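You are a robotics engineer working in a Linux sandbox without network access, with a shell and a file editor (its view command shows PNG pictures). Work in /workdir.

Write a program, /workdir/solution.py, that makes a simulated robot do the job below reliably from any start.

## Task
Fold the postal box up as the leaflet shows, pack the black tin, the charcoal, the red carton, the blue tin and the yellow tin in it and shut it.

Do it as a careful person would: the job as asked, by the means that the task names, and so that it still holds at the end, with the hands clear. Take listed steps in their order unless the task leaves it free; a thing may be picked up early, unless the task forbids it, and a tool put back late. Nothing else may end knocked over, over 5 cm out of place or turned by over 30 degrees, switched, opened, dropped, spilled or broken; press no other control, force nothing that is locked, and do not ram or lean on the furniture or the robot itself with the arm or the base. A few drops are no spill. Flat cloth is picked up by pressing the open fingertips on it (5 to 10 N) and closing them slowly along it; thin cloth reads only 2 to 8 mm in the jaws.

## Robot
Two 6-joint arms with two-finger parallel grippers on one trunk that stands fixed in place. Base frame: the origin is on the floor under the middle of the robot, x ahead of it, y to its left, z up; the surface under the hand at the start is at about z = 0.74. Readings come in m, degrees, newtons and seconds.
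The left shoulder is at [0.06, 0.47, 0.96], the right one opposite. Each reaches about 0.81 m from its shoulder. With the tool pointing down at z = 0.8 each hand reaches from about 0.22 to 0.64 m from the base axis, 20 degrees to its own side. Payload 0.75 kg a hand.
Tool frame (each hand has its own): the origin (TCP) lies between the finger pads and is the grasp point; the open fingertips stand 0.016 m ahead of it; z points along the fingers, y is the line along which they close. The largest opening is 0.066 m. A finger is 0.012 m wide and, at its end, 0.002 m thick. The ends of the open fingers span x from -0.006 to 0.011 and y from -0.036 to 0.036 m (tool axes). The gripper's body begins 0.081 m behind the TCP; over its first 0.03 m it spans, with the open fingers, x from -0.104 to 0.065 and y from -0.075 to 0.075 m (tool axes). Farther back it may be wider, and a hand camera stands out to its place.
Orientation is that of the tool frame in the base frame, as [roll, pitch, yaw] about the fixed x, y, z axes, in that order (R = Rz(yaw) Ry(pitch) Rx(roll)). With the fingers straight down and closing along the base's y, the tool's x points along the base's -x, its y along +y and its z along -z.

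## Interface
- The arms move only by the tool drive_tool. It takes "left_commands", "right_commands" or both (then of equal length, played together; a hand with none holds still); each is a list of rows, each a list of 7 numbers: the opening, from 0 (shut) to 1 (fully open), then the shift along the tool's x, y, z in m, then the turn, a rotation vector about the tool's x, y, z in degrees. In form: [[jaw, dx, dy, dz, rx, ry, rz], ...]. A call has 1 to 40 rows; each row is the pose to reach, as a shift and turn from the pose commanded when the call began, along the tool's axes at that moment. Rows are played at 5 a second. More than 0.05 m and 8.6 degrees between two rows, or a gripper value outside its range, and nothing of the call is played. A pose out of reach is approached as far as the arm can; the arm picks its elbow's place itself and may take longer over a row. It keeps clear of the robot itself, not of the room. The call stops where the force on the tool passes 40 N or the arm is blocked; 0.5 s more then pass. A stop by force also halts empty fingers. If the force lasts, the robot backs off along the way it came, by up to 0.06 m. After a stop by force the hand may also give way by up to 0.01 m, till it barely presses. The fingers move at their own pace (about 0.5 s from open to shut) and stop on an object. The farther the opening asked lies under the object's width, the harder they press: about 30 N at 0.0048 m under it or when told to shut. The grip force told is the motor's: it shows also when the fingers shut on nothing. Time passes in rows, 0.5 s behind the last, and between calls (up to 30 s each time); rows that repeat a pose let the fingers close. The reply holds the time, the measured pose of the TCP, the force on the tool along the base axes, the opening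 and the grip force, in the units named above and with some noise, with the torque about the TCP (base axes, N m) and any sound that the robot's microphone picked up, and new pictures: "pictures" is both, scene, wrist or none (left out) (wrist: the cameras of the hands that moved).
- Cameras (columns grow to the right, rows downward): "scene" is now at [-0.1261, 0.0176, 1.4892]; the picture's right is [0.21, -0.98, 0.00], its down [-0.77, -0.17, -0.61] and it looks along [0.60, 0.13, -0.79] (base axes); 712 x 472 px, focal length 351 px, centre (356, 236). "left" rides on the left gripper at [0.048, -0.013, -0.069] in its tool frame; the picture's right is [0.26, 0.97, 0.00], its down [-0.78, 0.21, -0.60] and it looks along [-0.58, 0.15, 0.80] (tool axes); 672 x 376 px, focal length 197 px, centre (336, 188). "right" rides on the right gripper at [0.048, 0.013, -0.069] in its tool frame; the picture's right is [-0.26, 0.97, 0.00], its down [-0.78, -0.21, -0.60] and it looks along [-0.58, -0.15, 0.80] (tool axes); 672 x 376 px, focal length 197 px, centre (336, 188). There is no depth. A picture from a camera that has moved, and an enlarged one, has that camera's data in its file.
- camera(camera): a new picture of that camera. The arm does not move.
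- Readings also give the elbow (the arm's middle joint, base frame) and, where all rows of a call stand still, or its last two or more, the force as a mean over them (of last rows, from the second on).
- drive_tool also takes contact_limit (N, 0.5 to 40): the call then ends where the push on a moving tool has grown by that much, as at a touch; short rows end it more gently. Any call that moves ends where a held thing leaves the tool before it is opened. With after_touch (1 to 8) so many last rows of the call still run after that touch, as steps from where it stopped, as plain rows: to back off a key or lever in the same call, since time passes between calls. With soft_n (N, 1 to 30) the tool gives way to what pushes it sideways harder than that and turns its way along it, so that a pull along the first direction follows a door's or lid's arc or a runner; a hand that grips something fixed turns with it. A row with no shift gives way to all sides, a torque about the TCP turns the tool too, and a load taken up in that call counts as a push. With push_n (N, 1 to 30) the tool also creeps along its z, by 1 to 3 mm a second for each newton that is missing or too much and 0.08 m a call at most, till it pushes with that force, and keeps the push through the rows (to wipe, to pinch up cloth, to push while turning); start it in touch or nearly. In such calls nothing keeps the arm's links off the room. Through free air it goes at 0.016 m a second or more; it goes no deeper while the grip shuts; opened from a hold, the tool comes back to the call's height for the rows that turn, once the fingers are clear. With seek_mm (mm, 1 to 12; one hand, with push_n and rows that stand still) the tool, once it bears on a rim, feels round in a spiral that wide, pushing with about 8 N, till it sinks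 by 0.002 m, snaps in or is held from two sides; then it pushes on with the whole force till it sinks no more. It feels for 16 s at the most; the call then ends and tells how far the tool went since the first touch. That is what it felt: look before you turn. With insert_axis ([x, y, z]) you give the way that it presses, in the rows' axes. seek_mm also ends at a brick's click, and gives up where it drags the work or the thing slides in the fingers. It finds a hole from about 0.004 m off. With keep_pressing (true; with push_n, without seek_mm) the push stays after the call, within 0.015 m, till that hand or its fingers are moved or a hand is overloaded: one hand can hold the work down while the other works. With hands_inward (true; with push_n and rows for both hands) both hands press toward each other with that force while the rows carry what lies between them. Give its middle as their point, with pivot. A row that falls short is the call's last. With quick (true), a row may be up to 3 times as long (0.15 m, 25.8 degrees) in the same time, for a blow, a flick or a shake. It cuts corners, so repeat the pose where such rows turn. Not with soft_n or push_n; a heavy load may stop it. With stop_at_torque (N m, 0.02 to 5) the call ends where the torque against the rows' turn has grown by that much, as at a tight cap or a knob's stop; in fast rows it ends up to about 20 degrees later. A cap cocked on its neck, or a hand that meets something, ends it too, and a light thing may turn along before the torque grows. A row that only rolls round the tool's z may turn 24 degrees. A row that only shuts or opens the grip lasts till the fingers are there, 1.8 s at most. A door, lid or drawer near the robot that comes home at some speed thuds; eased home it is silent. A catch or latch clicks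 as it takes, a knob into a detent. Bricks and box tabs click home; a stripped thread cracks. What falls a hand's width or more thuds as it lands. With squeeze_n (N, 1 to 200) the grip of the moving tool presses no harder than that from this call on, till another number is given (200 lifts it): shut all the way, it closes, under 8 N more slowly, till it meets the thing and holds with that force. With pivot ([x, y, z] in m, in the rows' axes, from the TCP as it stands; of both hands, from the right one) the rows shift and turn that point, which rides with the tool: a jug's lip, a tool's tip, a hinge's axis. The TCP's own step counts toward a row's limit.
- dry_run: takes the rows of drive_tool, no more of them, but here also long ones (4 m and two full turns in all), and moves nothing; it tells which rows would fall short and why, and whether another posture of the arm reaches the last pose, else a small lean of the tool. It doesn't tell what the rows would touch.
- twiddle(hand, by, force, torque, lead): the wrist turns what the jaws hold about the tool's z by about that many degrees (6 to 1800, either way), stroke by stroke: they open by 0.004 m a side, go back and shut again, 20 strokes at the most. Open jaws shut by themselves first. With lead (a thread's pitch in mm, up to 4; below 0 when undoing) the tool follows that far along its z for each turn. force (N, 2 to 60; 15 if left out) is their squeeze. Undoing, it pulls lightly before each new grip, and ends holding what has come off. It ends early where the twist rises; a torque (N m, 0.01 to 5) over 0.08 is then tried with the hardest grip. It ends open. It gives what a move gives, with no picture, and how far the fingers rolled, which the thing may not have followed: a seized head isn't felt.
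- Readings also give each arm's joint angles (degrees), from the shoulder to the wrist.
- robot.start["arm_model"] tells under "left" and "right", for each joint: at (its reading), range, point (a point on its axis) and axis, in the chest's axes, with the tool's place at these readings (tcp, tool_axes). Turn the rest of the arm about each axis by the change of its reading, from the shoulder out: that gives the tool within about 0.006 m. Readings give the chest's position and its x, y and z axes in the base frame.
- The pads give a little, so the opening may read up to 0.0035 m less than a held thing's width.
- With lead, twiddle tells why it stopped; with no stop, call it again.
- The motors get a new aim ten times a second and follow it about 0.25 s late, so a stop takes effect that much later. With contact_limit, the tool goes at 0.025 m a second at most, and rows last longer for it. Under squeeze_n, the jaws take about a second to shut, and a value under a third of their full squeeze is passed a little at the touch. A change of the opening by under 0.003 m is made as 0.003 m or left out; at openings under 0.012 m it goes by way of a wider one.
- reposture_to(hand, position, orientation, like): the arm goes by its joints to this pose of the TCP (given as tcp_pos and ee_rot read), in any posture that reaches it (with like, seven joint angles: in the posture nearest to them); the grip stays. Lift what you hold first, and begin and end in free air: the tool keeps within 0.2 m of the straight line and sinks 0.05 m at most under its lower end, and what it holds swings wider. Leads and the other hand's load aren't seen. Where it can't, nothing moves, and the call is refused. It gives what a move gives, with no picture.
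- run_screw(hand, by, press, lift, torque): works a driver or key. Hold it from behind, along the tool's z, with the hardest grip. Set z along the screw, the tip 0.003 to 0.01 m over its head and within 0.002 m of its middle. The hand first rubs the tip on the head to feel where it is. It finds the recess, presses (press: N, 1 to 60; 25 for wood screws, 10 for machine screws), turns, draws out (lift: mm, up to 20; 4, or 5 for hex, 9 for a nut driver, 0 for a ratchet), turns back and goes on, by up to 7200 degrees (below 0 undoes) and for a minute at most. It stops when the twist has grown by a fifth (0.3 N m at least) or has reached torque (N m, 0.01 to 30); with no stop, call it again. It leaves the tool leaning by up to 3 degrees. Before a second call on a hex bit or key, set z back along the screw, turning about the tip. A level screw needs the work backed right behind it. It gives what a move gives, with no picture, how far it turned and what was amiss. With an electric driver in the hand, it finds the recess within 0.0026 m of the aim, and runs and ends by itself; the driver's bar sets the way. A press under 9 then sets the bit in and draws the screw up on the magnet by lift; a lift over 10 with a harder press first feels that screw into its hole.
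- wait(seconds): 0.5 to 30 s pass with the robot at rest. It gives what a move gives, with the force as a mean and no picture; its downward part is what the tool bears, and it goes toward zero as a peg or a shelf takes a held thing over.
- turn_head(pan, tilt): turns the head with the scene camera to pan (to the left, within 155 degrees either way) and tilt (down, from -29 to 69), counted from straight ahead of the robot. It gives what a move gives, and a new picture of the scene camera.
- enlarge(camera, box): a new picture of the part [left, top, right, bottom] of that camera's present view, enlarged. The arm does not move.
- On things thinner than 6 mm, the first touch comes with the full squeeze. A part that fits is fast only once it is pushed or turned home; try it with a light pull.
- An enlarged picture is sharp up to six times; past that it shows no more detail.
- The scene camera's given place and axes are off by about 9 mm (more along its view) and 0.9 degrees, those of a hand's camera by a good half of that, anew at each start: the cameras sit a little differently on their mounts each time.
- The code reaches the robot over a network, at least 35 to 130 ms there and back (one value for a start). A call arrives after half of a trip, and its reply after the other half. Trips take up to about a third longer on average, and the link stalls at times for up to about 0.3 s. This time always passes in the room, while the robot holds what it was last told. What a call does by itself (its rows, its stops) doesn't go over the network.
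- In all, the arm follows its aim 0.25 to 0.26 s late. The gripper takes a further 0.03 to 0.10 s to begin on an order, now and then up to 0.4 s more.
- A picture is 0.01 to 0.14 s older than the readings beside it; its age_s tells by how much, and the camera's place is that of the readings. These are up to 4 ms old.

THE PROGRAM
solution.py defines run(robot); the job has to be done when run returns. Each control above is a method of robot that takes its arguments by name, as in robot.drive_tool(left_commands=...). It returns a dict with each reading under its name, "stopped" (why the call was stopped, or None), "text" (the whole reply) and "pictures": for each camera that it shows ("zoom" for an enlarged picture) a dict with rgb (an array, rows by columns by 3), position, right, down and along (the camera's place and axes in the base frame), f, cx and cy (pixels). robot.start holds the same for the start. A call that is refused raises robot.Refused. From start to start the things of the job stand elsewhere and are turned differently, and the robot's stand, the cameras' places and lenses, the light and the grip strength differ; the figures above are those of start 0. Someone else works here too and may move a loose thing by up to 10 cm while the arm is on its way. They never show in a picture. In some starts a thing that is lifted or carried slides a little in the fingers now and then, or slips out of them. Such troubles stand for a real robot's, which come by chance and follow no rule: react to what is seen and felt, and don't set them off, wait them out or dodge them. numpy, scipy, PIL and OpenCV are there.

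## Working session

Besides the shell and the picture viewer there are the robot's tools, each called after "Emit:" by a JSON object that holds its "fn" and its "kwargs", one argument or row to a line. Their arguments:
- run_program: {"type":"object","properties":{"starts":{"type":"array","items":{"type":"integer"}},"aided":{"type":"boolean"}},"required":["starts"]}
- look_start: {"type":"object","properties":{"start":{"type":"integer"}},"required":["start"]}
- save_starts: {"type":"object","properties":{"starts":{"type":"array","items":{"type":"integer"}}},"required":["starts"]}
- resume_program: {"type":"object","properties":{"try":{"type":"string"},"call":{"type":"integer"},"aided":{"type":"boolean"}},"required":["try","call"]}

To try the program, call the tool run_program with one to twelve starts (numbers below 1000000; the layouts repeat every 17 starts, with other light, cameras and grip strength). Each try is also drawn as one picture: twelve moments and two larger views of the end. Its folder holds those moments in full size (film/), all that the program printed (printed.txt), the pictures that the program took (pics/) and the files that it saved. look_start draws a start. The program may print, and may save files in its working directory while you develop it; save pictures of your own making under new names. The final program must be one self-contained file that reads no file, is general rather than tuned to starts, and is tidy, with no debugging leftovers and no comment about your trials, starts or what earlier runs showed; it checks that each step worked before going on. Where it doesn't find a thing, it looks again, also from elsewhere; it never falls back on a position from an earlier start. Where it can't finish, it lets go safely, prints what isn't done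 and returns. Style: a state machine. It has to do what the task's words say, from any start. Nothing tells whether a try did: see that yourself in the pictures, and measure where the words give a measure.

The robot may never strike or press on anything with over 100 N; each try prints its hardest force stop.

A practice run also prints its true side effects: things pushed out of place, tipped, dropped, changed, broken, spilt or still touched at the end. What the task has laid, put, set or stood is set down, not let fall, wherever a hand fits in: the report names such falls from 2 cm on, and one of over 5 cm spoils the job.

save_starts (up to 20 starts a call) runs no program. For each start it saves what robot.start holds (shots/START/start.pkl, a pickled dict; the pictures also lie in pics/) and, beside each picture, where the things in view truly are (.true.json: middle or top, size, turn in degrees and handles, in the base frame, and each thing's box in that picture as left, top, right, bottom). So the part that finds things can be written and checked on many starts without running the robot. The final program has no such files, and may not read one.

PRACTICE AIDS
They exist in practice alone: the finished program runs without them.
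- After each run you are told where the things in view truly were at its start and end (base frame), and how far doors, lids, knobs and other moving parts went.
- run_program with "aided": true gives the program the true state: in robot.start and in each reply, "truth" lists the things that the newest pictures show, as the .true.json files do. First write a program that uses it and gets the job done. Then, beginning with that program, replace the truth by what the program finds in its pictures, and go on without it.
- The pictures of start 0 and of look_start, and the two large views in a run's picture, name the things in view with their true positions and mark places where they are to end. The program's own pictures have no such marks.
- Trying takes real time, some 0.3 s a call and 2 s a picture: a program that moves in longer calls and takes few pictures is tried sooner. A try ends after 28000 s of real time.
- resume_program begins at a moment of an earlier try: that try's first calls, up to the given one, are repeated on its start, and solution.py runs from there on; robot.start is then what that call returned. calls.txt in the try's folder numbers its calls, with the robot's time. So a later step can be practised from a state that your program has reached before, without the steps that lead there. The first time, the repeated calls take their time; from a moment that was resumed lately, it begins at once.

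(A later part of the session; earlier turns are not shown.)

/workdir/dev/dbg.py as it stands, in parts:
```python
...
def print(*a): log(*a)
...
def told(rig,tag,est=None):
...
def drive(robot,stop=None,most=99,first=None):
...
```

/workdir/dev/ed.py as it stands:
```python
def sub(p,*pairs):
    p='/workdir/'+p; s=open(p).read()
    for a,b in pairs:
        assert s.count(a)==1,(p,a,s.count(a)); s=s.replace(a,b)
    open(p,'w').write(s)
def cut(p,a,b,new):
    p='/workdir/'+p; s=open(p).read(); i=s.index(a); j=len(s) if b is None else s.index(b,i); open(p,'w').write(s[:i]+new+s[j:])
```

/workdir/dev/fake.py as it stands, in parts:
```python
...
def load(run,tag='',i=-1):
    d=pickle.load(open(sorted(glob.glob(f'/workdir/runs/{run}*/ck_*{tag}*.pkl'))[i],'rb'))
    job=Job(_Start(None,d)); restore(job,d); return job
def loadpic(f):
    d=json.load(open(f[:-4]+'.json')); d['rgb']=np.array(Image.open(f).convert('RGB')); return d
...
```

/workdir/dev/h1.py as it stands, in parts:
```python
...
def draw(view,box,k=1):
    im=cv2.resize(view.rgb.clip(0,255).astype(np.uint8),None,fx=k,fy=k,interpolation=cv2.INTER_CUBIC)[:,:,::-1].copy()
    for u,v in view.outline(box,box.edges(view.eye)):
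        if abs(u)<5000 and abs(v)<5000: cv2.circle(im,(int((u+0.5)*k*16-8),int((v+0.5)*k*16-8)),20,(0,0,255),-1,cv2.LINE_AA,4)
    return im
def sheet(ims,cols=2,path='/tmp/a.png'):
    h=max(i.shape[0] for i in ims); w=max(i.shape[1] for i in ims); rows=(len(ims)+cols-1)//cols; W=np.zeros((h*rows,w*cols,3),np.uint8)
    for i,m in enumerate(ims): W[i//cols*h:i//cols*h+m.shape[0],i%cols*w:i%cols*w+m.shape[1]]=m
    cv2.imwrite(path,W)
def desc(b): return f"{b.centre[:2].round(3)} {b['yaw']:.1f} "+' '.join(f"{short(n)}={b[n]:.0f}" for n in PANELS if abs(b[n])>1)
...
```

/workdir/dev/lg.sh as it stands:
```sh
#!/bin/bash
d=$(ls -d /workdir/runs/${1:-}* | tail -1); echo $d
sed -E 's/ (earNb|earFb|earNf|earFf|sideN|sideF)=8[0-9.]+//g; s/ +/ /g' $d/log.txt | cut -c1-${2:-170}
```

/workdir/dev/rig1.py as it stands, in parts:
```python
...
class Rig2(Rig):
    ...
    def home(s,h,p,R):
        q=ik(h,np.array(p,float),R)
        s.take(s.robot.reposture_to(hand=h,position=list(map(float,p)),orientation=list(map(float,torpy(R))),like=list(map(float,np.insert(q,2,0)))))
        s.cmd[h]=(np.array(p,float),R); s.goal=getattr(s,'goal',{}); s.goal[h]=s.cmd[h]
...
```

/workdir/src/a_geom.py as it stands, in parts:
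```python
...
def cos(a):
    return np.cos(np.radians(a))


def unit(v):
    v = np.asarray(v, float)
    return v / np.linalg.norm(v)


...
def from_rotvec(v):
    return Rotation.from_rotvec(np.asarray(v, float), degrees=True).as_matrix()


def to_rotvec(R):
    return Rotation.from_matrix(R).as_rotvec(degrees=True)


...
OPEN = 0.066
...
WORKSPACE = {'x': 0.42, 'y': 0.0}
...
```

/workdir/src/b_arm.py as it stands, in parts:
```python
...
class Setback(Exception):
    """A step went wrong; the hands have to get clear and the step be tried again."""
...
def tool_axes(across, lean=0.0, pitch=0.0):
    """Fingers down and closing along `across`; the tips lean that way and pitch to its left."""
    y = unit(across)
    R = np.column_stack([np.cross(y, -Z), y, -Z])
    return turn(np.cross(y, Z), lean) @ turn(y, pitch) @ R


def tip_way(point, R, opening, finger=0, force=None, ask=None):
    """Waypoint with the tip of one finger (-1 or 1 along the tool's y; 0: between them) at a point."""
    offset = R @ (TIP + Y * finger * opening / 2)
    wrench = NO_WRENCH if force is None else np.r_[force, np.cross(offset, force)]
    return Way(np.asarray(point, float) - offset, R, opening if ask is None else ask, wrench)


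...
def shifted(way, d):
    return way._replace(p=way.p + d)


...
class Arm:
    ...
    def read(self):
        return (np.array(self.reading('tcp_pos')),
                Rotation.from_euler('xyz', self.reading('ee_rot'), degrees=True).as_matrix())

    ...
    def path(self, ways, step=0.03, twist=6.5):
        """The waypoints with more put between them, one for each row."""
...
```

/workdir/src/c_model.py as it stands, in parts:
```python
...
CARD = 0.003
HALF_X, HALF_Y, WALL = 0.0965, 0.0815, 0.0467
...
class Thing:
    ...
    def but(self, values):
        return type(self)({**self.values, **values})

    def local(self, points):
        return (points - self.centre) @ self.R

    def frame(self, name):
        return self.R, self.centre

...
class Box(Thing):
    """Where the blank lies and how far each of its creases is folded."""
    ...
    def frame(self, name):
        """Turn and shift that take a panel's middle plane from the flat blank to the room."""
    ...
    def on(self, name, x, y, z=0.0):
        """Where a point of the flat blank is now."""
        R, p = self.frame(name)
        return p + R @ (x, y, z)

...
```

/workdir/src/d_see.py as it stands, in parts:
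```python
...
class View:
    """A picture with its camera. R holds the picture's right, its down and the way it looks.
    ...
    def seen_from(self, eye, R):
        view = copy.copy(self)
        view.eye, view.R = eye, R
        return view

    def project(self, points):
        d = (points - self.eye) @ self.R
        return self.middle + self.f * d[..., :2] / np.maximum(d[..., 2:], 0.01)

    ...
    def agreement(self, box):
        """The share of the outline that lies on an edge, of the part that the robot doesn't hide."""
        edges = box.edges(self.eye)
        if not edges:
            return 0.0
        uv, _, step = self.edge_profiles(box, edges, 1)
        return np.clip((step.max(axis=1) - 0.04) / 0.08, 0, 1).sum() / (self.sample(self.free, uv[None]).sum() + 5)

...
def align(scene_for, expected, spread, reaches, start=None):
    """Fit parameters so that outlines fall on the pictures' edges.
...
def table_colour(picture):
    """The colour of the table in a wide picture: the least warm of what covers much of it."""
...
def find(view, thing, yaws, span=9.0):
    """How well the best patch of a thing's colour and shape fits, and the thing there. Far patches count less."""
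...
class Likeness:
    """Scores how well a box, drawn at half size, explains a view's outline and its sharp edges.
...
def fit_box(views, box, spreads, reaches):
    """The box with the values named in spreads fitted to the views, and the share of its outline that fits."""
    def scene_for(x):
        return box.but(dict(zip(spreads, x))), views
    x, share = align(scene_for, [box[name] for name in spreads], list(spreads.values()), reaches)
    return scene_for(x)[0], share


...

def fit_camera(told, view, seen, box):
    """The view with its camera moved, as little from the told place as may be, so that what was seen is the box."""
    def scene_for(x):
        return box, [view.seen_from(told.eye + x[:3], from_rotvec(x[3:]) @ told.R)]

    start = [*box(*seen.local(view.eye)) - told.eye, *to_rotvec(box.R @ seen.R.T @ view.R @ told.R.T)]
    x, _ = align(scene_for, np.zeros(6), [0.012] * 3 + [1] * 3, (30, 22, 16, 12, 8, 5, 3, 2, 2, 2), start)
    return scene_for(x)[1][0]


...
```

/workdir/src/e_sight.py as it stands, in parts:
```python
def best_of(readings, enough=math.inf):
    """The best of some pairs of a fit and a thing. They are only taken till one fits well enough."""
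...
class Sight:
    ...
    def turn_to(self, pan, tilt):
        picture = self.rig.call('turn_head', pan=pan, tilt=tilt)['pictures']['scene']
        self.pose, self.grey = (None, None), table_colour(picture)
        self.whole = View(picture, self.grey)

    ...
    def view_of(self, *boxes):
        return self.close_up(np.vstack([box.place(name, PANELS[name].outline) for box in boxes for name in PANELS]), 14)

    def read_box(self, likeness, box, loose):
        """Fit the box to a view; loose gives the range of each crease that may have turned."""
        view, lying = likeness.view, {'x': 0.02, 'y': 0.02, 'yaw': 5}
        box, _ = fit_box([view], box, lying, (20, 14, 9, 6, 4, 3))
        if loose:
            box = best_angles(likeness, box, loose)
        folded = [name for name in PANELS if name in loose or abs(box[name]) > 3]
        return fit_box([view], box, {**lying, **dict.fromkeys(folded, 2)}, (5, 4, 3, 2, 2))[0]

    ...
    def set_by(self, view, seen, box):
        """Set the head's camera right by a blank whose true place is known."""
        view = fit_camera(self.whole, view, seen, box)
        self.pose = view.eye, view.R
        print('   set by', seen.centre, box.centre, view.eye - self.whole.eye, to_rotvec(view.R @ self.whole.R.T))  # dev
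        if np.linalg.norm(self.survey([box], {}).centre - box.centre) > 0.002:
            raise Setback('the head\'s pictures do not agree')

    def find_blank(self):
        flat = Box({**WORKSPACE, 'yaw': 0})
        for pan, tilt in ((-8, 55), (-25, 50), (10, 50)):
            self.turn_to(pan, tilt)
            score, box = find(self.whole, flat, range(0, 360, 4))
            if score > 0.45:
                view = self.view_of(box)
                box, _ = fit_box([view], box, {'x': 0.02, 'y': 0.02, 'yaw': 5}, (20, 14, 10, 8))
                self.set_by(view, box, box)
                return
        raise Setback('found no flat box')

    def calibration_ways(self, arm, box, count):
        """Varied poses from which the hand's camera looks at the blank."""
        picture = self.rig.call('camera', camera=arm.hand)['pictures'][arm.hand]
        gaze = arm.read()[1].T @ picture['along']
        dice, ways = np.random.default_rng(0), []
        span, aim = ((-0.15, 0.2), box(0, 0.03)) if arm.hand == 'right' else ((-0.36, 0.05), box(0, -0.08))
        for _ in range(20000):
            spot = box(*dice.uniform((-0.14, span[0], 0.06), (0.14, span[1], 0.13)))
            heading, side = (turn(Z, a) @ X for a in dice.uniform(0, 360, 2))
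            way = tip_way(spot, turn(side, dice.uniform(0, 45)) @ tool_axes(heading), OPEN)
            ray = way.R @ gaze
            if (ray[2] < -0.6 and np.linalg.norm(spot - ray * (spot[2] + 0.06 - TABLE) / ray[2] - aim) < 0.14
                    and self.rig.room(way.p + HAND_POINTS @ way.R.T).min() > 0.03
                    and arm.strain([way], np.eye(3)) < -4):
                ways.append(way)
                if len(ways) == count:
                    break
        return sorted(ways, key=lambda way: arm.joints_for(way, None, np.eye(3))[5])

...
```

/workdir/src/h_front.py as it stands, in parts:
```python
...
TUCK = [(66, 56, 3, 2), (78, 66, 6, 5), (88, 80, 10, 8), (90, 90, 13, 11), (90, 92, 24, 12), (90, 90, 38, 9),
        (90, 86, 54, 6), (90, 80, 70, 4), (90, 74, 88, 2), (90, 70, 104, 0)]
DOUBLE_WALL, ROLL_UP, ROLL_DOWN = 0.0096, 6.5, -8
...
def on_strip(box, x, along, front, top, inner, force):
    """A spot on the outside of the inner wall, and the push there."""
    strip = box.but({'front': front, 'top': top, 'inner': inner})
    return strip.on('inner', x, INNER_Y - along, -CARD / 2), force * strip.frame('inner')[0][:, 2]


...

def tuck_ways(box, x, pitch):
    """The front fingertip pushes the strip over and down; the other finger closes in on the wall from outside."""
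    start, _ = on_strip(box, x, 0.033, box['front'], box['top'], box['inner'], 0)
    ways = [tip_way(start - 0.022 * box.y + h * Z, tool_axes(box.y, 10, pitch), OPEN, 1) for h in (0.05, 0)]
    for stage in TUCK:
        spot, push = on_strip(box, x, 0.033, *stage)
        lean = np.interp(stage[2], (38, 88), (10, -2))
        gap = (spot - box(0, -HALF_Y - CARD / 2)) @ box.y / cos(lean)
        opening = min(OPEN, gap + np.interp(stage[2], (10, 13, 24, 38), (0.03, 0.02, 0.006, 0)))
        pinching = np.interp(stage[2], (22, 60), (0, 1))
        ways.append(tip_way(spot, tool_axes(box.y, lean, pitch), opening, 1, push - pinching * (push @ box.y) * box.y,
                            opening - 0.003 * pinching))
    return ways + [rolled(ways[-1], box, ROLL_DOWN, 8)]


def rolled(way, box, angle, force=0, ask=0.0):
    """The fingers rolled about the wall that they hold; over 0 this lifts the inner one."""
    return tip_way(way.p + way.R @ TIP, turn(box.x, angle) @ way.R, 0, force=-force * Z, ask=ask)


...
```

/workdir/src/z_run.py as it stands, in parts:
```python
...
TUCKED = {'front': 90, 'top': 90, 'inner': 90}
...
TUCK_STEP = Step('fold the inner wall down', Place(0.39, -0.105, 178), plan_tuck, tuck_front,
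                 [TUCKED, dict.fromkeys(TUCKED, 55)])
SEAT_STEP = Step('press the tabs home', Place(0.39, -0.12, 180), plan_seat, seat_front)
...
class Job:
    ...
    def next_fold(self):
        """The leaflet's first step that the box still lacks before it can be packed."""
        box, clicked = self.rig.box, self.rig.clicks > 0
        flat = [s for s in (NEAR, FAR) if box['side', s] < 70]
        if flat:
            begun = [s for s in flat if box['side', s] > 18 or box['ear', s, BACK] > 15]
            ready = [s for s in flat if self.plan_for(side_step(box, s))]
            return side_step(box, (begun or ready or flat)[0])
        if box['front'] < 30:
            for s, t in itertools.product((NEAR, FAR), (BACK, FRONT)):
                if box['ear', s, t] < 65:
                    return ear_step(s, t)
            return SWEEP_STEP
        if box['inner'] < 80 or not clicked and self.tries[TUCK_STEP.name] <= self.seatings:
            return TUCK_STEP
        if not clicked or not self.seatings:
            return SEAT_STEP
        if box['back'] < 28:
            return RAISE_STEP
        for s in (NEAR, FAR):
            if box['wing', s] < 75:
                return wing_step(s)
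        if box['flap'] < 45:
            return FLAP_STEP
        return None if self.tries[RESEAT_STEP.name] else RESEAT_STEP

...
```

View /tmp/a.png

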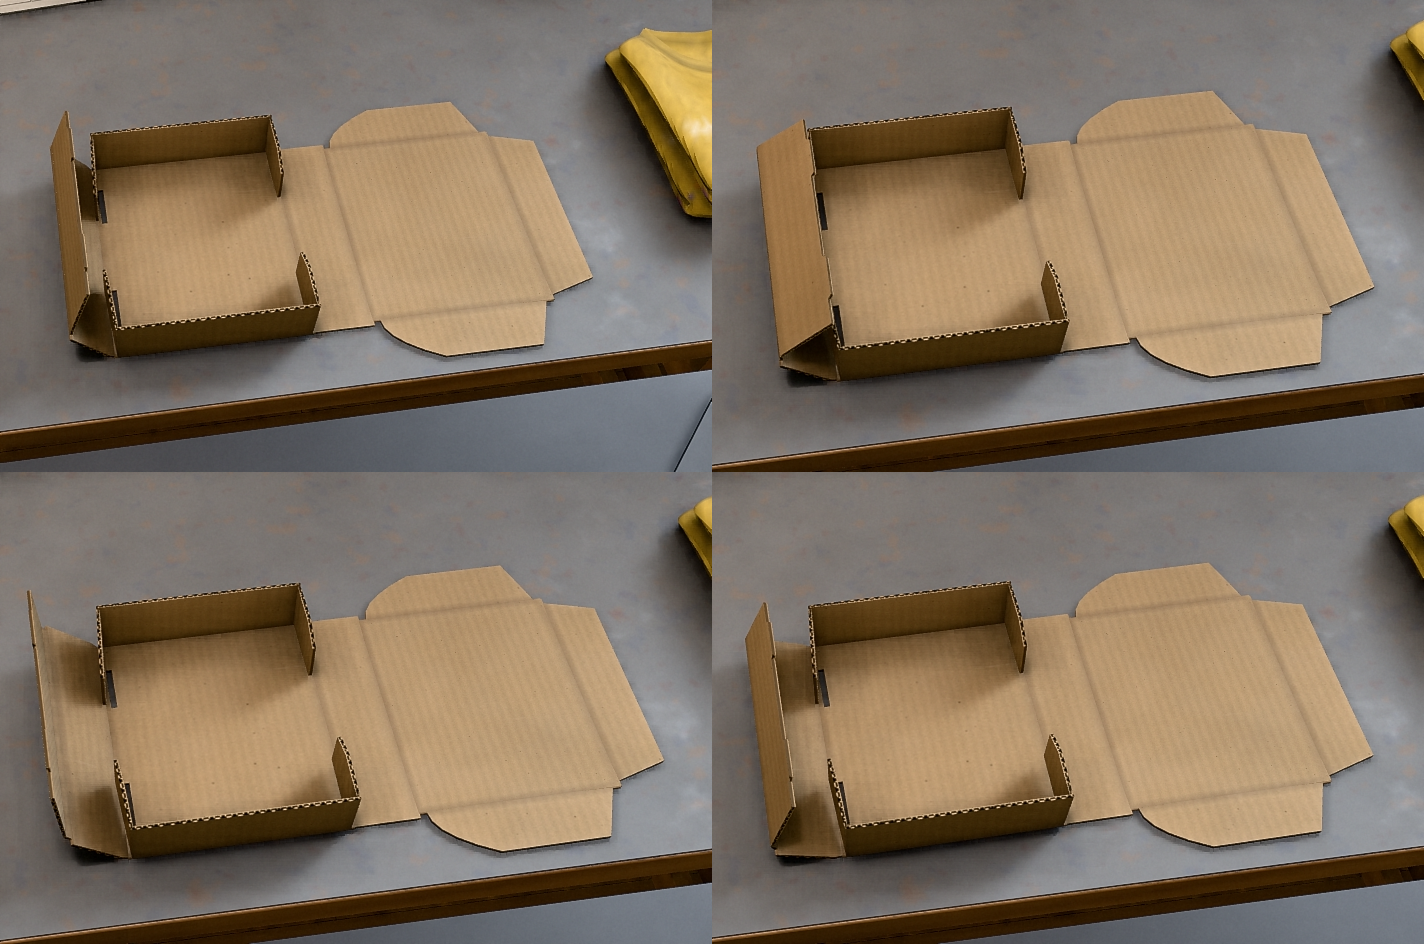

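```bash
cd /workdir; cat > dev/t118.py <<'EOF'
exec(open('/workdir/dev/h1.py').read())
job=load('094_start118','0315'); rig=job.rig; s=job.sight
def zview(f): return View(loadpic(f),s.grey,*s.pose)
ims=[]
box=rig.box; print(desc(box))
for n in (358,400,425,461):
    v=zview(f'runs/094_start118/pics/{n}_zoom.png')
    for loose in ({'front':(15,92),'top':(15,96),'inner':(0,96)},):
      for hs in (50,12):
        t0=time.time()
        guesses=[box,box.but(TUCKED),box.but(dict.fromkeys(TUCKED,55))]
        L=Likeness(v,guesses[0],hs)
        r=[s.read_box(L,g,loose) for g in guesses]
        print(n,hs,[(round(L(b)),*[round(b[k]) for k in TUCKED]) for b in r],round(time.time()-t0,1))
        b=max(r,key=L)
    ims.append(draw(v,b)[50:420,:400])
sheet(ims,4)
EOF
python3 dev/t118.py
```

```text
[ 0.39 -0.11] 180.3 front=52 top=50 inner=8 sideN=89 earNf=88 earNb=90 sideF=88 earFf=89 earFb=92
358 50 [(-571, 53, 39, 18), (-484, 54, 22, 33), (-492, 52, 53, 0)] 2.4
358 12 [(-498, 53, 36, 22), (-446, 54, 22, 33), (-450, 54, 24, 31)] 2.4
400 50 [(-41, 44, 41, 62), (-29, 45, 35, 68), (-27, 45, 36, 67)] 2.7
400 12 [(-3, 44, 41, 62), (9, 45, 35, 68), (11, 45, 36, 67)] 2.8
425 50 [(8, 39, 38, 4), (13, 22, 62, 5), (86, 35, 22, 32)] 2.7
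425 12 [(46, 39, 38, 4), (51, 22, 62, 5), (124, 35, 22, 32)] 2.4
461 50 [(56, 20, 65, 28), (52, 20, 66, 27), (26, 22, 60, 32)] 2.1
461 12 [(94, 20, 65, 28), (90, 20, 66, 27), (64, 22, 60, 32)] 2.2
```

View /tmp/a.png

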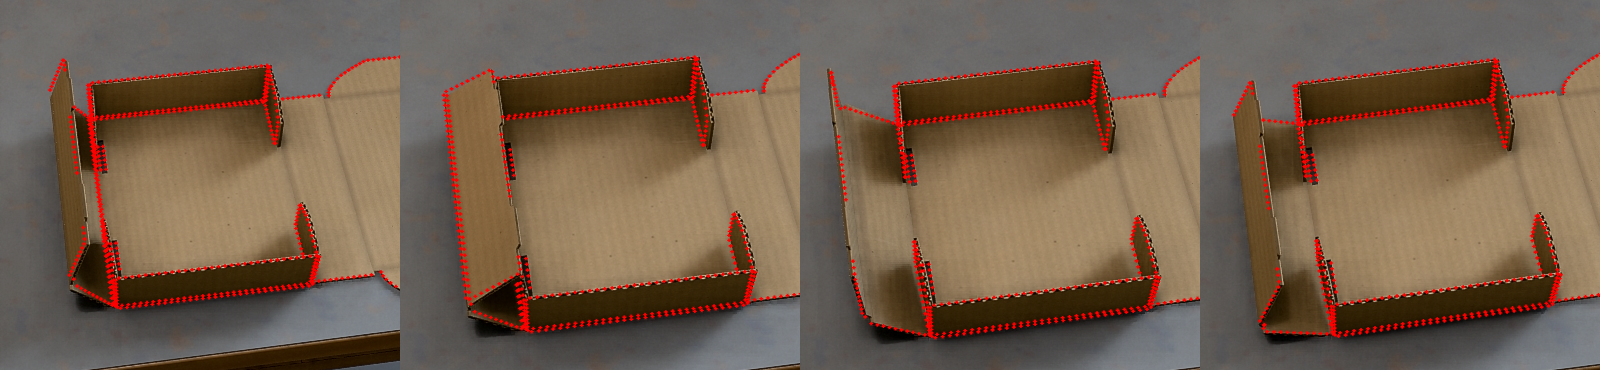

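```bash
cd /workdir; cat > /tmp/e1.py <<'EOF'
import sys; sys.path.insert(0,'/workdir/dev')
from ed import *
cut('src/h_front.py','def tuck_ways(box, x, pitch):','def rolled(','''def righting_ways(box, x, pitch):
    """The fingers go round a strip that is hooked over already, and the outer one pushes the front wall up."""
    R = tool_axes(box.y, 30, pitch)

    def at(angle, opening, force):
        strip = box.but({'front': angle})
        spot = strip.on('front', x, -HALF_Y - 0.036, -CARD / 2)
        return tip_way(spot, R, opening, -1, force * strip.frame('front')[0][:, 2])

    start = shifted(at(box['front'], OPEN, 0), -0.012 * R[:, 1])
    return [shifted(start, -0.06 * R[:, 2]), start, at(70, OPEN, 3), at(90, OPEN, 7), at(90, 0.045, 7)]


def tuck_ways(box, x, pitch):
    """The front fingertip pushes the strip over and down; the other finger closes in on the wall from outside."""
    start, _ = on_strip(box, x, 0.033, box['front'], box['top'], box['inner'], 0)
    ways = [tip_way(start - 0.022 * box.y + h * Z, tool_axes(box.y, 10, pitch), OPEN, 1) for h in (0.05, 0)]
    hooked = box['top'] + box['inner'] > 85
    for stage in TUCK:
        spot, push = on_strip(box, x, 0.033, *stage)
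        lean = np.interp(stage[2], (38, 88), (10, -2))
        gap = (spot - box(0, -HALF_Y - CARD / 2)) @ box.y / cos(lean)
        opening = gap if hooked else min(OPEN, gap + np.interp(stage[2], (10, 13, 24, 38), (0.03, 0.02, 0.006, 0)))
        pinching = np.interp(stage[2], (22, 60), (0, 1))
        ways.append(tip_way(spot, tool_axes(box.y, lean, pitch), opening, 1, push - pinching * (push @ box.y) * box.y,
                            opening - 0.003 * pinching))
    if hooked:
        ways[:5] = righting_ways(box, x, pitch)
    return ways + [rolled(ways[-1], box, ROLL_DOWN, 8)]


''')
sub('src/z_run.py',("[TUCKED, dict.fromkeys(TUCKED, 55)])","[TUCKED], {'front': (15, 75), 'inner': (0, 75)})"),
 ("if box['front'] < 30:","if box['front'] < 30 and box['top'] < 30:"))
sub('src/e_sight.py',('''loose gives the range of each crease that may have turned."""
        view, lying = likeness.view, {'x': 0.02, 'y': 0.02, 'yaw': 5}
''','''loose gives the range of each crease that may have turned, unless it is home."""
        view, lying = likeness.view, {'x': 0.02, 'y': 0.02, 'yaw': 5}
        loose = {name: limits for name, limits in loose.items() if box[name] < limits[1] + 10}
'''))
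EOF
python3 /tmp/e1.py
cat > dev/tk.py <<'EOF'
VERBOSE.update(["inner wall","tabs"])
_begin=begin
def begin(robot):
    job=_begin(robot); job.loose=TUCK_STEP.loose; job.guesses=[job.rig.box,job.rig.box.but(TUCKED)]; return job
def run(robot): drive(robot,stop='back wall',most=2,first='look')
EOF
python3 dev/mk.py dev/tk.py 094_start118 decide -5
```

```text
resume 094_start118 call 356 ck_0356_decide.pkl
```

Emit:
{"fn": "resume_program", "kwargs": {
  "try": "094_start118",
  "call": 356,
  "aided": true
}}

```text
start 118: the program ran to its end; ended at 713 s after 33 calls; force stops 0; side effects: none; picture: runs/097_start118/film.png
truly, at the start (base frame, m): postal box middle [0.405, -0.167, 0.741], turned -158.0 degrees; black tin middle [0.552, 0.134, 0.758], turned -89.0 degrees; postal box inside top [0.406, -0.169, 0.743], turned -158.0 degrees; charcoal middle [0.478, 0.142, 0.758], turned -96.0 degrees; red carton middle [0.413, 0.148, 0.757], turned -103.0 degrees; blue tin middle [0.352, 0.191, 0.758], turned -96.0 degrees; yellow tin middle [0.315, 0.124, 0.758], turned -96.0 degrees; postal box front wall middle [0.367, -0.069, 0.741], turned to -0.0 degrees (shut 90.0, open 0.0); postal box wall top middle [0.357, -0.044, 0.741], turned to -0.0 degrees (shut 90.0, open 0.0); postal box right front ear middle [0.254, -0.112, 0.741], turned to -0.0 degrees (shut 90.0, open 0.0); order board middle [0.433, 0.146, 0.744], turned -96.0 degrees; postal box inner wall middle [0.347, -0.019, 0.741], turned to 0.0 degrees (shut 90.0, open 0.0); postal box right side middle [0.293, -0.212, 0.741], turned to 0.0 degrees (shut 90.0, open 0.0); picture ledge middle [0.505, 0.272, 0.748], turned 0.0 degrees; top rail middle [0.35, 0.35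, 0.746], turned -90.0 degrees; postal box left front ear middle [0.478, -0.023, 0.741], turned to -0.0 degrees (shut 90.0, open 0.0)
truly, at the end (base frame, m): postal box middle [0.394, -0.11, 0.742], turned -179.0 degrees; black tin middle [0.552, 0.134, 0.758], turned -89.0 degrees; postal box inside top [0.394, -0.112, 0.743], turned -179.0 degrees; charcoal middle [0.478, 0.142, 0.758], turned -96.0 degrees; red carton middle [0.413, 0.148, 0.757], turned -103.0 degrees; blue tin middle [0.352, 0.191, 0.758], turned -96.0 degrees; yellow tin middle [0.315, 0.124, 0.758], turned -96.0 degrees; ledge peg middle [0.334, 0.49, 0.747], turned -90.0 degrees; wing nut middle [0.335, 0.542, 0.749], turned -90.0 degrees; top rail middle [0.35, 0.35, 0.746], turned -90.0 degrees; wing nut middle [0.335, 0.608, 0.749], turned -90.0 degrees; folded yellow painting shirt middle [0.46, -0.625, 0.771], turned -89.0 degrees; folded yellow painting shirt middle [0.47, -0.621, 0.75], turned -91.0 degrees; easel foot middle [0.5, 0.42, 0.766], turned -90.0 degrees; ledge peg middle [0.334, 0.66, 0.747], turned -90.0 degrees; postal box lid flap middle [0.397, -0.412, 0.742], turned to 0.0 degrees (shut 90.0, open 0.0)
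truly, parts that move: postal box front wall turns from 90 (shut) to 0 (open) degrees: -0 at the start, -0 to 90.5 on the way, 89.4 at the end; postal box wall top turns from 90 (shut) to 0 (open) degrees: -0 at the start, -0 to 94.6 on the way, 91.1 at the end; postal box right front ear turns from 90 (shut) to 0 (open) degrees: -0 at the start, -0 to 100.7 on the way, 89.6 at the end; postal box inner wall turns from 90 (shut) to 0 (open) degrees: 0 at the start, 0 to 108.7 on the way, 88 at the end; postal box right side turns from 90 (shut) to 0 (open) degrees: 0 at the start, 0 to 91.7 on the way, 89.3 at the end; postal box left front ear turns from 90 (shut) to 0 (open) degrees: -0 at the start, -0 to 96.3 on the way, 89.6 at the end; postal box lid flap turns from 90 (shut) to 0 (open) degrees: 0 at the start, 0 to 0 on the way, 0 at the end; postal box left back ear turns from 90 (shut) to 0 (open) degrees: 89.5 at the start, 89.3 to 89.5 on the way, 89.3 at the end
halted fold the back wall up
calls 389 t=713 last: fold the back wall up; again: {'fold the inner wall down': 2}
```

```bash
cd /workdir; bash dev/lg.sh 097 | cut -c1-200 | tail -50; cat dev/t117.py
```

```text
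/workdir/runs/097_start118
[357] survey 0.68 t=662.5 true [0.396, -0.109] -180, est [ 0.392 -0.11 ] -179.1, front=/42, inner=/56
[357] == fold fold the inner wall down
 over l err [-3.4 1.6 -4.2] [ 0.2 0.7 -0.1] F [-4.5, 4.1, 10.5] w 0.0418 3.4
 [365] TRUE [0.393, -0.116, 0.741] -178 tilt 0 top=50.5 inner=76.5 front=78.7 sideF=90.1
 half l err [-2.5 2.4 -5.5] [ 0.7 0.5 -0.1] F [-4.8, 9.1, 3.1] w 0.0286 0.4
 [367] TRUE [0.393, -0.113, 0.741] -179 tilt 0 front=88.1 inner=79.5 top=79.2 sideF=90.3
 down l err [-0.8 -2.4 3.7] [-0.9 -0.3 0.4] F [4.8, -12.7, -3.7] w 0.0126 15.8
 [369] TRUE [0.394, -0.11, 0.744] 179 tilt 1 inner=101.6 front=89.3 top=71.5 sideF=91.5
 [371] TEXT heard: click, click
 rolled down l err [-1.6 1.9 -4.1] [-0.8 0.7 1.3] F [-6.5, 16.1, 8.5] w 0.0102 25.4
 [372] TRUE [0.393, -0.11, 0.741] 180 tilt 0 inner=100.4 front=90.5 top=80.0 sideF=90.6 earNf=90.0 earFf=90.0
[381] survey 0.74 t=701.1 true [0.394, -0.111] -179, est [ 0.39 -0.111] -178.8, front=/92, top=/90, inner=/90
[381] == fold press the tabs home
 before l err [-2.7 4.4 -8. ] [ 0.9 0.6 -0.2] F [-5.0, 7.5, 3.8] w 0.0223 0.0
 [383] TRUE [0.394, -0.111, 0.742] -179 tilt 0 top=79.8 inner=99.2 front=89.5 sideF=90.6 earNb=90.3
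 seated l err [-1.6 1.5 -3. ] [ 0.8 -0.9 -0.5] F [6.4, -3.8, 20.4] w 0.0625 0.0
 [385] TRUE [0.394, -0.111, 0.742] -179 tilt 0 top=90.8 inner=88.4 front=89.7 sideF=90.6 earNb=90.3
 after l err [ 0.1 0.9 -1.6] [0.1 0.1 0.1] F [0.4, -1.4, -5.8] w 0.066 0.0
 [387] TRUE [0.394, -0.11, 0.742] -179 tilt 0 top=91.1 inner=88.0 front=89.4 sideF=90.6 earNb=90.3
[389] survey 0.72 t=713.0 true [0.394, -0.11] -179, est [ 0.39 -0.11] -178.8
halted fold the back wall up
calls 389 t=713 last: fold the back wall up; again: {'fold the inner wall down': 2}
exec(open('/workdir/dev/fake.py').read())
P='runs/094_start117/pics/'
pic=loadpic(P+'003_scene.png'); grey=table_colour(pic); whole=View(pic,grey); print(grey)
score,box=find(whole,Box({**WORKSPACE,'yaw':0}),range(0,360,4)); print(score,box.centre,box['yaw'])
view=View(loadpic(P+'004_zoom.png'),grey)
b,sh=fit_box([view],box,{'x':0.02,'y':0.02,'yaw':5},(20,14,10,8)); print(b.centre,b['yaw'],sh)
v2=fit_camera(whole,view,b,b); print(v2.agreement(b),v2.eye-whole.eye)
im=np.clip(view.rgb,0,255).astype(np.uint8).copy(); im[view.mask>0]//=2
for vv,bb,c in ((view,box,(255,255,255)),(v2,b,(255,0,255))):
    for u in vv.outline(bb,bb.edges(vv.eye)): cv2.circle(im,tuple(np.round(u).astype(int)),1,c,-1)
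Image.fromarray(im).save('/tmp/a.png')
```

```bash
cd /workdir
cat > /tmp/e1.py <<'EOF'
import sys; sys.path.insert(0,'/workdir/dev')
from ed import *
sub('src/d_see.py',('''        return box, [view.seen_from(told.eye + x[:3], from_rotvec(x[3:]) @ told.R)]

    start = [*box(*seen.local(view.eye)) - told.eye, *to_rotvec(box.R @ seen.R.T @ view.R @ told.R.T)]
    x, _ = align(scene_for, np.zeros(6), [0.012] * 3 + [1] * 3, (30, 22, 16, 12, 8, 5, 3, 2, 2, 2), start)
''','''        return box, [view.seen_from(told.eye + told.R @ x[:3], from_rotvec(x[3:]) @ told.R)]

    start = [*(box(*seen.local(view.eye)) - told.eye) @ told.R, *to_rotvec(box.R @ seen.R.T @ view.R @ told.R.T)]
    x, _ = align(scene_for, np.zeros(6), [0.012, 0.012, 0.03, 1, 1, 1], (16, 12, 8, 5, 3, 2, 2, 2), start)
'''),
('''def fit_camera(''','''def fit_blank(view, box):
    """The view and the flat blank that agree best. The camera's told place is least sure along its view."""
    views = [view.seen_from(view.eye + d * unit(box.centre - view.eye), view.R) for d in np.linspace(-0.075, 0.075, 11)]
    pairs = [(view, fit_box([view], box, {'x': 0.02, 'y': 0.02, 'yaw': 5}, (20, 14, 10, 6, 3))[0]) for view in views]
    return max(pairs, key=lambda pair: View.agreement(*pair))


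def fit_camera('''))
sub('src/e_sight.py',('''                view = self.view_of(box)
                box, _ = fit_box([view], box, {'x': 0.02, 'y': 0.02, 'yaw': 5}, (20, 14, 10, 8))
''','''                view, box = fit_blank(self.view_of(box), box)
'''))
EOF
python3 /tmp/e1.py
cat > dev/t117.py <<'EOF'
exec(open('/workdir/dev/fake.py').read())
import os,re
for P in sorted(glob.glob('runs/09[134]_start*/pics/')):
    sc=sorted(glob.glob(P+'00[1-9]_scene.png'))[0]; zm=sorted(glob.glob(P+'00[1-9]_zoom.png'))[0]
    out=[]
    for err in (0,-0.035,0.035):
        pic=loadpic(sc); zp=loadpic(zm); d=err*np.array(pic['along'])
        for p in (pic,zp): p['position']=np.array(p['position'])+d
        grey=table_colour(pic); whole=View(pic,grey)
        score,box=find(whole,Box({**WORKSPACE,'yaw':0}),range(0,360,4))
        t0=time.time(); view,b=fit_blank(View(zp,grey),box); a0=view.agreement(b)
        v2=fit_camera(whole,view,b,b)
        out.append(f"{score:.2f} {a0:.2f} {v2.agreement(b):.2f} {((v2.eye-whole.eye)@whole.R*1000+(0,0,err*1000)).round()} {b.centre[:2].round(3)}")
    print(P[5:17],' | '.join(out),round(time.time()-t0,1))
EOF
python3 dev/t117.py
```

```text
091_start102 0.85 0.80 0.88 [ -6. -13.  23.] [ 0.406 -0.134] | 0.74 0.88 0.88 [ -3. -13.  23.] [ 0.407 -0.136] | 0.88 0.86 0.88 [ -6. -11.  22.] [ 0.404 -0.131] 0.4
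091_start105 0.83 0.99 0.99 [-3. -4. 29.] [ 0.44  -0.197] | 0.68 0.93 0.99 [-2. -8. 31.] [ 0.444 -0.202] | 0.92 0.92 0.99 [-9. -3. 28.] [ 0.439 -0.192] 0.4
091_start107 0.93 0.84 0.98 [ -3. -15.   5.] [ 0.406 -0.192] | 0.85 0.90 0.98 [  1. -15.   6.] [ 0.406 -0.195] | 0.86 0.95 0.98 [ -8. -12.   4.] [ 0.404 -0.186] 0.4
091_start110 0.84 0.97 0.99 [ 1.  4. 27.] [ 0.503 -0.284] | 0.67 0.99 0.99 [ 6. -1. 30.] [ 0.508 -0.291] | 0.92 0.99 0.99 [-9.  8. 24.] [ 0.499 -0.275] 0.4
091_start111 0.84 0.73 0.78 [ -2. -13.  10.] [ 0.376 -0.24 ] | 0.79 0.77 0.78 [  3. -13.  10.] [ 0.375 -0.245] | 0.81 0.69 0.78 [ -8. -13.   9.] [ 0.375 -0.234] 0.4
091_start113 0.82 0.68 0.72 [-1.  2. -7.] [ 0.34  -0.206] | 0.81 0.72 0.72 [ 4.  2. -7.] [ 0.34  -0.211] | 0.77 0.72 0.72 [-4.  1. -6.] [ 0.343 -0.201] 0.4
093_start103 0.95 0.92 0.99 [ 8.  8. -4.] [ 0.367 -0.137] | 0.87 0.99 0.99 [12.  9. -5.] [ 0.365 -0.14 ] | 0.88 0.91 0.99 [ 9.  8. -5.] [ 0.366 -0.138] 0.4
093_start104 0.91 0.93 0.99 [-19.  -9.  13.] [ 0.46  -0.085] | 0.71 0.89 0.99 [-19. -10.  14.] [ 0.461 -0.086] | 0.95 0.86 0.99 [-20.  -7.  12.] [ 0.458 -0.085] 0.4
093_start105 0.83 0.99 0.99 [-3. -4. 29.] [ 0.44  -0.197] | 0.68 0.93 0.99 [-2. -8. 31.] [ 0.444 -0.202] | 0.92 0.92 0.99 [-9. -3. 28.] [ 0.439 -0.192] 0.4
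093_start106 0.90 0.96 0.99 [-13.  -4.  18.] [ 0.428 -0.171] | 0.77 0.86 0.99 [-10.  -7.  21.] [ 0.431 -0.176] | 0.87 0.87 0.99 [-16.  -4.  18.] [ 0.427 -0.169] 0.4
093_start108 0.84 0.98 0.98 [-4. -6. 13.] [ 0.467 -0.122] | 0.72 0.96 0.98 [-1. -8. 14.] [ 0.469 -0.125] | 0.85 0.93 0.98 [-4. -2. 10.] [ 0.463 -0.121] 0.4
093_start109 0.91 0.89 0.99 [ -7. -12.   8.] [ 0.47  -0.177] | 0.76 0.98 0.99 [ -3. -14.   9.] [ 0.472 -0.179] | 0.92 0.98 0.99 [-9. -8.  5.] [ 0.465 -0.172] 0.4
093_start112 0.93 0.88 0.95 [0. 2. 9.] [ 0.381 -0.167] | 0.84 0.90 0.91 [ 0. -0.  9.] [ 0.382 -0.169] | 0.86 0.95 0.94 [-4.  1.  9.] [ 0.382 -0.164] 0.4
093_start114 0.86 0.90 0.99 [-3. -8. 25.] [ 0.412 -0.154] | 0.77 0.98 0.99 [-0. -8. 25.] [ 0.413 -0.157] | 0.90 0.97 0.99 [-5. -6. 24.] [ 0.41  -0.151] 0.4
094_start115 0.95 0.95 0.99 [ 6.  9. -5.] [ 0.392 -0.192] | 0.85 0.99 0.99 [11.  9. -5.] [ 0.392 -0.196] | 0.89 0.99 0.99 [ 3. 10. -6.] [ 0.391 -0.189] 0.4
094_start116 0.92 0.99 0.99 [-4.  8. 16.] [ 0.404 -0.131] | 0.80 0.99 0.99 [-3.  8. 16.] [ 0.404 -0.133] | 0.90 0.91 0.99 [-4.  9. 15.] [ 0.402 -0.131] 0.4
094_start117 0.75 0.85 0.99 [ -7. -19.  41.] [ 0.455 -0.127] | 0.66 0.24 0.24 [  1.  -2. -19.] [ 0.461 -0.292] | 0.83 0.84 0.99 [ -8. -18.  40.] [ 0.453 -0.126] 0.4
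094_start118 0.81 0.91 0.98 [ -7. -15.  32.] [ 0.424 -0.173] | 0.67 0.25 0.25 [  0.   0. -34.] [ 0.492 -0.327] | 0.92 0.95 0.98 [ -7. -13.  31.] [ 0.423 -0.171] 0.4
094_start119 0.87 0.83 0.87 [-12.   7.  -8.] [ 0.379 -0.11 ] | 0.82 0.86 0.87 [-14.   7.  -8.] [ 0.379 -0.109] | 0.81 0.88 0.87 [-15.   7.  -7.] [ 0.38  -0.107] 0.4
094_start120 0.96 0.96 0.99 [ 3. -6.  4.] [ 0.386 -0.14 ] | 0.84 0.95 0.99 [ 5. -8.  5.] [ 0.387 -0.143] | 0.89 0.99 0.99 [-0. -7.  4.] [ 0.387 -0.138] 0.4
```

```bash
cd /workdir; cat > /tmp/e1.py <<'EOF'
import sys; sys.path.insert(0,'/workdir/dev')
from ed import *
cut('src/e_sight.py','    def find_blank(self):','    def calibration_ways','''    def find_blank(self):
        flat = Box({**WORKSPACE, 'yaw': 0})
        for pan, tilt in ((-8, 55), (-25, 50), (10, 50)):
            self.turn_to(pan, tilt)
            score, box = best_of(find(view, flat, range(0, 360, 4)) for view in self.whole.zoomed(flat.centre, 0.04, 3))
            if score > 0.45:
                view, box = fit_blank(self.view_of(box), box)
                with suppress(Setback):
                    return self.set_by(view, box, box)
        raise Setback('found no flat box')

''')
cut('src/d_see.py','def fit_blank(','def fit_camera(','''def fit_blank(view, box):
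    """The view and the flat blank that agree best."""
    pairs = [(view, fit_box([view], box, {'x': 0.02, 'y': 0.02, 'yaw': 5}, (20, 14, 10, 6, 3))[0])
             for view in view.zoomed(box.centre, 0.075, 11)]
    return max(pairs, key=lambda pair: View.agreement(*pair))


''')
sub('src/d_see.py',('''    def project(self, points):''','''    def zoomed(self, point, most, count):
        """The view from places nearer to a point and farther off, as a told place is least sure along the view."""
        return [self.seen_from(self.eye + d * unit(point - self.eye), self.R) for d in np.linspace(-most, most, count)]

    def project(self, points):'''))
EOF
python3 /tmp/e1.py; sed -i 's/for err in (0,-0.035,0.035)/for err in (0,-0.035)/; s/score,box=find(whole,Box({\*\*WORKSPACE,.yaw.:0}),range(0,360,4))/t1=time.time(); flat=Box({**WORKSPACE,"yaw":0}); score,box=best_of(find(v,flat,range(0,360,4)) for v in whole.zoomed(flat.centre,0.04,3))/; s/round(time.time()-t0,1)/round(time.time()-t1,1)/' dev/t117.py; python3 dev/t117.py | tail -9; grep -n "pose\[0\]\|self.pose" src/e_sight.py; bash dev/lg.sh 094_start119 210 | sed -n '/find_goods\|pack the black/,$p' | grep -v "TRUE good\|gripped\| over l\| set l" | head -120
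```

```text
093_start109 0.91 0.89 0.99 [ -7. -12.   8.] [ 0.47  -0.177] | 0.92 0.98 0.99 [ -3. -14.   9.] [ 0.472 -0.179] 0.8
093_start112 0.93 0.88 0.95 [0. 2. 9.] [ 0.381 -0.167] | 0.90 0.90 0.91 [ 0. -0.  9.] [ 0.382 -0.169] 0.8
093_start114 0.90 0.90 0.99 [-3. -8. 25.] [ 0.412 -0.154] | 0.91 0.99 0.99 [-1. -8. 25.] [ 0.413 -0.156] 0.8
094_start115 0.95 0.95 0.99 [ 6.  9. -5.] [ 0.392 -0.192] | 0.94 0.99 0.99 [11.  9. -5.] [ 0.392 -0.196] 0.8
094_start116 0.92 0.99 0.99 [-4.  8. 16.] [ 0.404 -0.131] | 0.93 0.99 0.99 [-4.  8. 16.] [ 0.404 -0.133] 0.8
094_start117 0.85 0.85 0.99 [ -8. -19.  41.] [ 0.455 -0.127] | 0.80 0.73 0.99 [ -7. -21.  42.] [ 0.456 -0.128] 0.8
094_start118 0.92 0.91 0.98 [ -8. -15.  32.] [ 0.424 -0.173] | 0.83 0.93 0.98 [ -0. -17.  33.] [ 0.426 -0.177] 0.8
094_start119 0.87 0.83 0.87 [-12.   7.  -8.] [ 0.379 -0.11 ] | 0.86 0.86 0.87 [-14.   7.  -8.] [ 0.379 -0.108] 0.8
094_start120 0.96 0.96 0.99 [ 3. -6.  4.] [ 0.386 -0.14 ] | 0.95 0.95 0.99 [ 4. -8.  5.] [ 0.387 -0.142] 0.8
17:        self.rig, self.pose, self.grey, self.whole = rig, (None, None), GREY, None
21:        self.pose, self.grey = (None, None), table_colour(picture)
25:        return View(self.rig.call('camera', camera='scene')['pictures']['scene'], self.grey, *self.pose)
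29:        whole = self.whole if self.pose[0] is None else self.whole.seen_from(*self.pose)
35:        return View(reply['pictures']['zoom'], self.grey, *self.pose)
157:        self.pose = view.eye, view.R
[450] == move_box pack the black tin
[465] survey 0.48 t=871.1 true [0.363, -0.041] -174, est [ 0.354 -0.046] -174.6
[466] == reach pack the black tin
 at hand 0.24 [-2.7 14.6 0. ] -1
 SETBACK the black tin is not where it was ['state:2712', 'reach:2570']
setback: the black tin is not where it was
[469] == recover 
[476] survey 0.53 t=882.9 true [0.363, -0.041] -174, est [ 0.355 -0.045] -174.6, front=/87, wingN=/94
 fits black tin [0. 0.51 0.85]
 black tin [0.488 0.132 0.748] yaw -169 err [ -8.4 -5.9 -10. ] -1 tilt 0
[477] == reach pack the black tin
 at hand 0.8 [ 2.9 -1.3 0. ] 0
[480] == move_box pack the black tin
[495] survey 0.53 t=907.4 true [0.364, -0.027] -174, est [ 0.355 -0.031] -174.4
 black tin [0.488 0.132 0.748] yaw -169 err [ -8.4 -5.9 -10. ] -1 tilt 0
[496] == reach pack the black tin
 at hand 0.8 [ 3.1 -1.5 0. ] 0
[499] == pack pack the black tin
 DROP black tin at 11/12
 SETBACK it slipped from the fingers ['pack:2582', 'carry_good:2762', '__exit__:148', 'holding:2149']
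setback: it slipped from the fingers
[505] == recover 
[512] survey 0.55 t=929.7 true [0.364, -0.028] -174, est [ 0.354 -0.032] -174.1, sideN=/95
 fits black tin [0. 0.32 0.35 0.06 0.03 0.05 0.02]
 fits black tin [0. 0.37 0.46 0.1 0. 0.07 0.04]
 black tin in box [-7. 10. 3.] yaw 5 err [-17.3 -4.2 -10. ] 5 tilt 0
[514] == reach pack the black tin
 at hand 0.84 [-8.9 -0.2 0. ] -4
[517] == reach pack the black tin
 at hand 0.8 [ 1.6 -0.4 0. ] 1
[520] == pack pack the black tin
 at hand same 0.97 (10, 0, 0, 0.02) 0
[538] survey 0.55 t=960.1 true [0.364, -0.028] -174, est [ 0.354 -0.032] -174.2, inner=/92
 black tin in box [-0. 30. 3.] yaw -0 err [ -7.6 -3. -10. ] -0 tilt 0
[539] == reach pack the charcoal
 at hand 0.88 [1.8 1.4 0. ] 0
[542] == pack pack the charcoal
 at hand same 0.87 (10, 0, -6, 0.02) -6
[558] survey 0.56 t=989.5 true [0.364, -0.028] -174, est [ 0.354 -0.032] -174.1
 black tin in box [-0. 30. 3.] yaw -0 err [ -7.5 -3. -10. ] -0 tilt 0
 charcoal in box [-57. 25. 3.] yaw 1 err [-10.1 -2. -10. ] 1 tilt 0
[559] == reach pack the red carton
 at hand 0.89 [1. 1.3 0. ] 0
[562] == pack pack the red carton
 DROP red carton at 2/11
 SETBACK it slipped from the fingers ['pack:2582', 'carry_good:2762', '__exit__:148', 'holding:2149']
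setback: it slipped from the fingers
[568] == recover 
[573] survey 0.58 t=1011.6 true [0.364, -0.028] -174, est [ 0.354 -0.033] -174.2
 black tin in box [-0. 30. 3.] yaw -0 err [ -7.5 -3. -10. ] -0 tilt 0
 charcoal in box [-58. 24. 3.] yaw 1 err [-10. -2. -10.] 1 tilt 0
 fits red carton [0. 0.5 0.79 0.55]
 red carton [0.361 0.111 0.748] yaw 178 err [-7.5 -4. -9. ] -0 tilt 0
[574] == reach pack the red carton
 at hand 0.89 [1. 1.5 0. ] 0
[577] == pack pack the red carton
 at hand same 0.83 (10, 0, 0, 0.02) 3
[593] survey 0.58 t=1041.3 true [0.364, -0.028] -174, est [ 0.354 -0.033] -174.2
 black tin in box [-0. 29. 3.] yaw -0 err [ -7.6 -3. -10. ] -0 tilt 0
 charcoal in box [-57. 24. 3.] yaw 1 err [-10.2 -2. -10. ] 1 tilt 0
 red carton in box [52. 28. 3.] yaw 1 err [-8.8 -0.8 -9. ] 1 tilt 0
[594] == reach pack the blue tin
 at hand 0.81 [-0.7 1.5 0. ] 0
[597] == pack pack the blue tin
 DROP blue tin at 2/9
 SETBACK it slipped from the fingers ['pack:2582', 'carry_good:2762', '__exit__:148', 'holding:2149']
setback: it slipped from the fingers
[603] == recover 
[608] survey 0.58 t=1062.8 true [0.364, -0.028] -174, est [ 0.354 -0.033] -174.2
 black tin in box [ 0. 29. 3.] yaw -0 err [ -7.5 -3. -10. ] -0 tilt 0
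 charcoal in box [-57. 24. 3.] yaw 1 err [-10.1 -2. -10. ] 1 tilt 0
 red carton in box [52. 28. 3.] yaw 1 err [-8.8 -0.8 -9. ] 1 tilt 0
 fits blue tin [0. 0.41 0.81]
 blue tin [0.314 0.143 0.748] yaw -179 err [ -8.9 -4.1 -10. ] -4 tilt 0
[609] == reach pack the blue tin
 at hand 0.81 [-0.9 1.4 0. ] 0
[612] == pack pack the blue tin
 at hand same 0.95 (0, 0, 0, 0.02) 0
[628] survey 0.59 t=1091.9 true [0.364, -0.028] -174, est [ 0.355 -0.033] -174.2, sideN=/97
 fits black tin [0.6 0.53 0.85]
 black tin in box [ 0. 28. 3.] yaw -0 err [ -7.7 -1.2 -10. ] -0 tilt 0
 charcoal in box [-57. 24. 3.] yaw 1 err [-10. -2. -10.] 1 tilt 0
 red carton in box [53. 29. 3.] yaw 0 err [-8.8 -1.9 -9. ] -0 tilt 0
 blue tin in box [ -7. -38. 3.] yaw 0 err [-10.2 -3.3 -10. ] -6 tilt 0
 cpu 6s in choose_good
[629] == reach pack the yellow tin
 at hand 0.81 [-1.1 1. 0. ] 0
[632] == pack pack the yellow tin
 DROP yellow tin at 2/6
 SETBACK it slipped from the fingers ['pack:2582', 'carry_good:2762', '__exit__:148', 'holding:2149']
setback: it slipped from the fingers
[638] == recover 
[643] survey 0.60 t=1117.3 true [0.364, -0.028] -174, est [ 0.355 -0.033] -174.1
 fits black tin [0.6 0.51 0.75]
 black tin in box [ 0. 28. 3.] yaw -0 err [ -7.6 -1.6 -10. ] -0 tilt 0
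 charcoal in box [-57. 24. 3.] yaw 1 err [-10.1 -2. -10. ] 1 tilt 0
 red carton in box [52. 28. 3.] yaw 1 err [-8.7 -0.7 -9. ] 1 tilt 0
 blue tin in box [ -7. -38. 3.] yaw 0 err [-10.2 -3.3 -10. ] -6 tilt 0
 fits yellow tin [0. 0.47 0.8 ]
 yellow tin [0.289 0.068 0.74 ] yaw -179 err [ -4.9 -2.1 -16. ] -6 tilt 20
 ODD ['yellow tin tilt 20 z 0.756']
[644] == reach pack the yellow tin
 at hand 0.7 [4. 1.2 0. ] 0
 ODD ['yellow tin tilt 20 z 0.756']
 cpu 6s in choose_good
[647] == reach pack the yellow tin
 at hand 0.81 [-0.9 0.3 0. ] 0
[650] == pack pack the yellow tin
 at hand same 0.65 (8, 0, 0, 0.02) 0
[666] survey 0.60 t=1157.3 true [0.364, -0.028] -174, est [ 0.354 -0.033] -174.2
 fits black tin [0.57 0.52 0.57 0.15 0. 0.12 0.04]
 black tin in box [-0. 27. 3.] yaw -0 err [ -7.6 -0.9 -10. ] -0 tilt 0
 charcoal in box [-57. 24. 3.] yaw 1 err [-10. -2. -10.] 1 tilt 0
 red carton in box [53. 28. 3.] yaw 0 err [-9. -0.8 -9. ] 0 tilt 0
 fits blue tin [0.17 0.25 0.18 0. 0. 0. 0. ]
 fits blue tin [0.15 0.21 0.15 0. 0. 0. 0. ]
 fits blue tin [0.06 0.15 0.1 0.11 0. 0.1 0. ]
 fits blue tin [0. 0.29 0. 0.26 0. 0.18 0.03]
 fits blue tin [0. 0.28 0. 0.25 0. 0.11 0. ]
 blue tin [ 0.113 -0.058 0.74 ] yaw -174 err [-255.5 -67. -13. ] -6 tilt 0
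```

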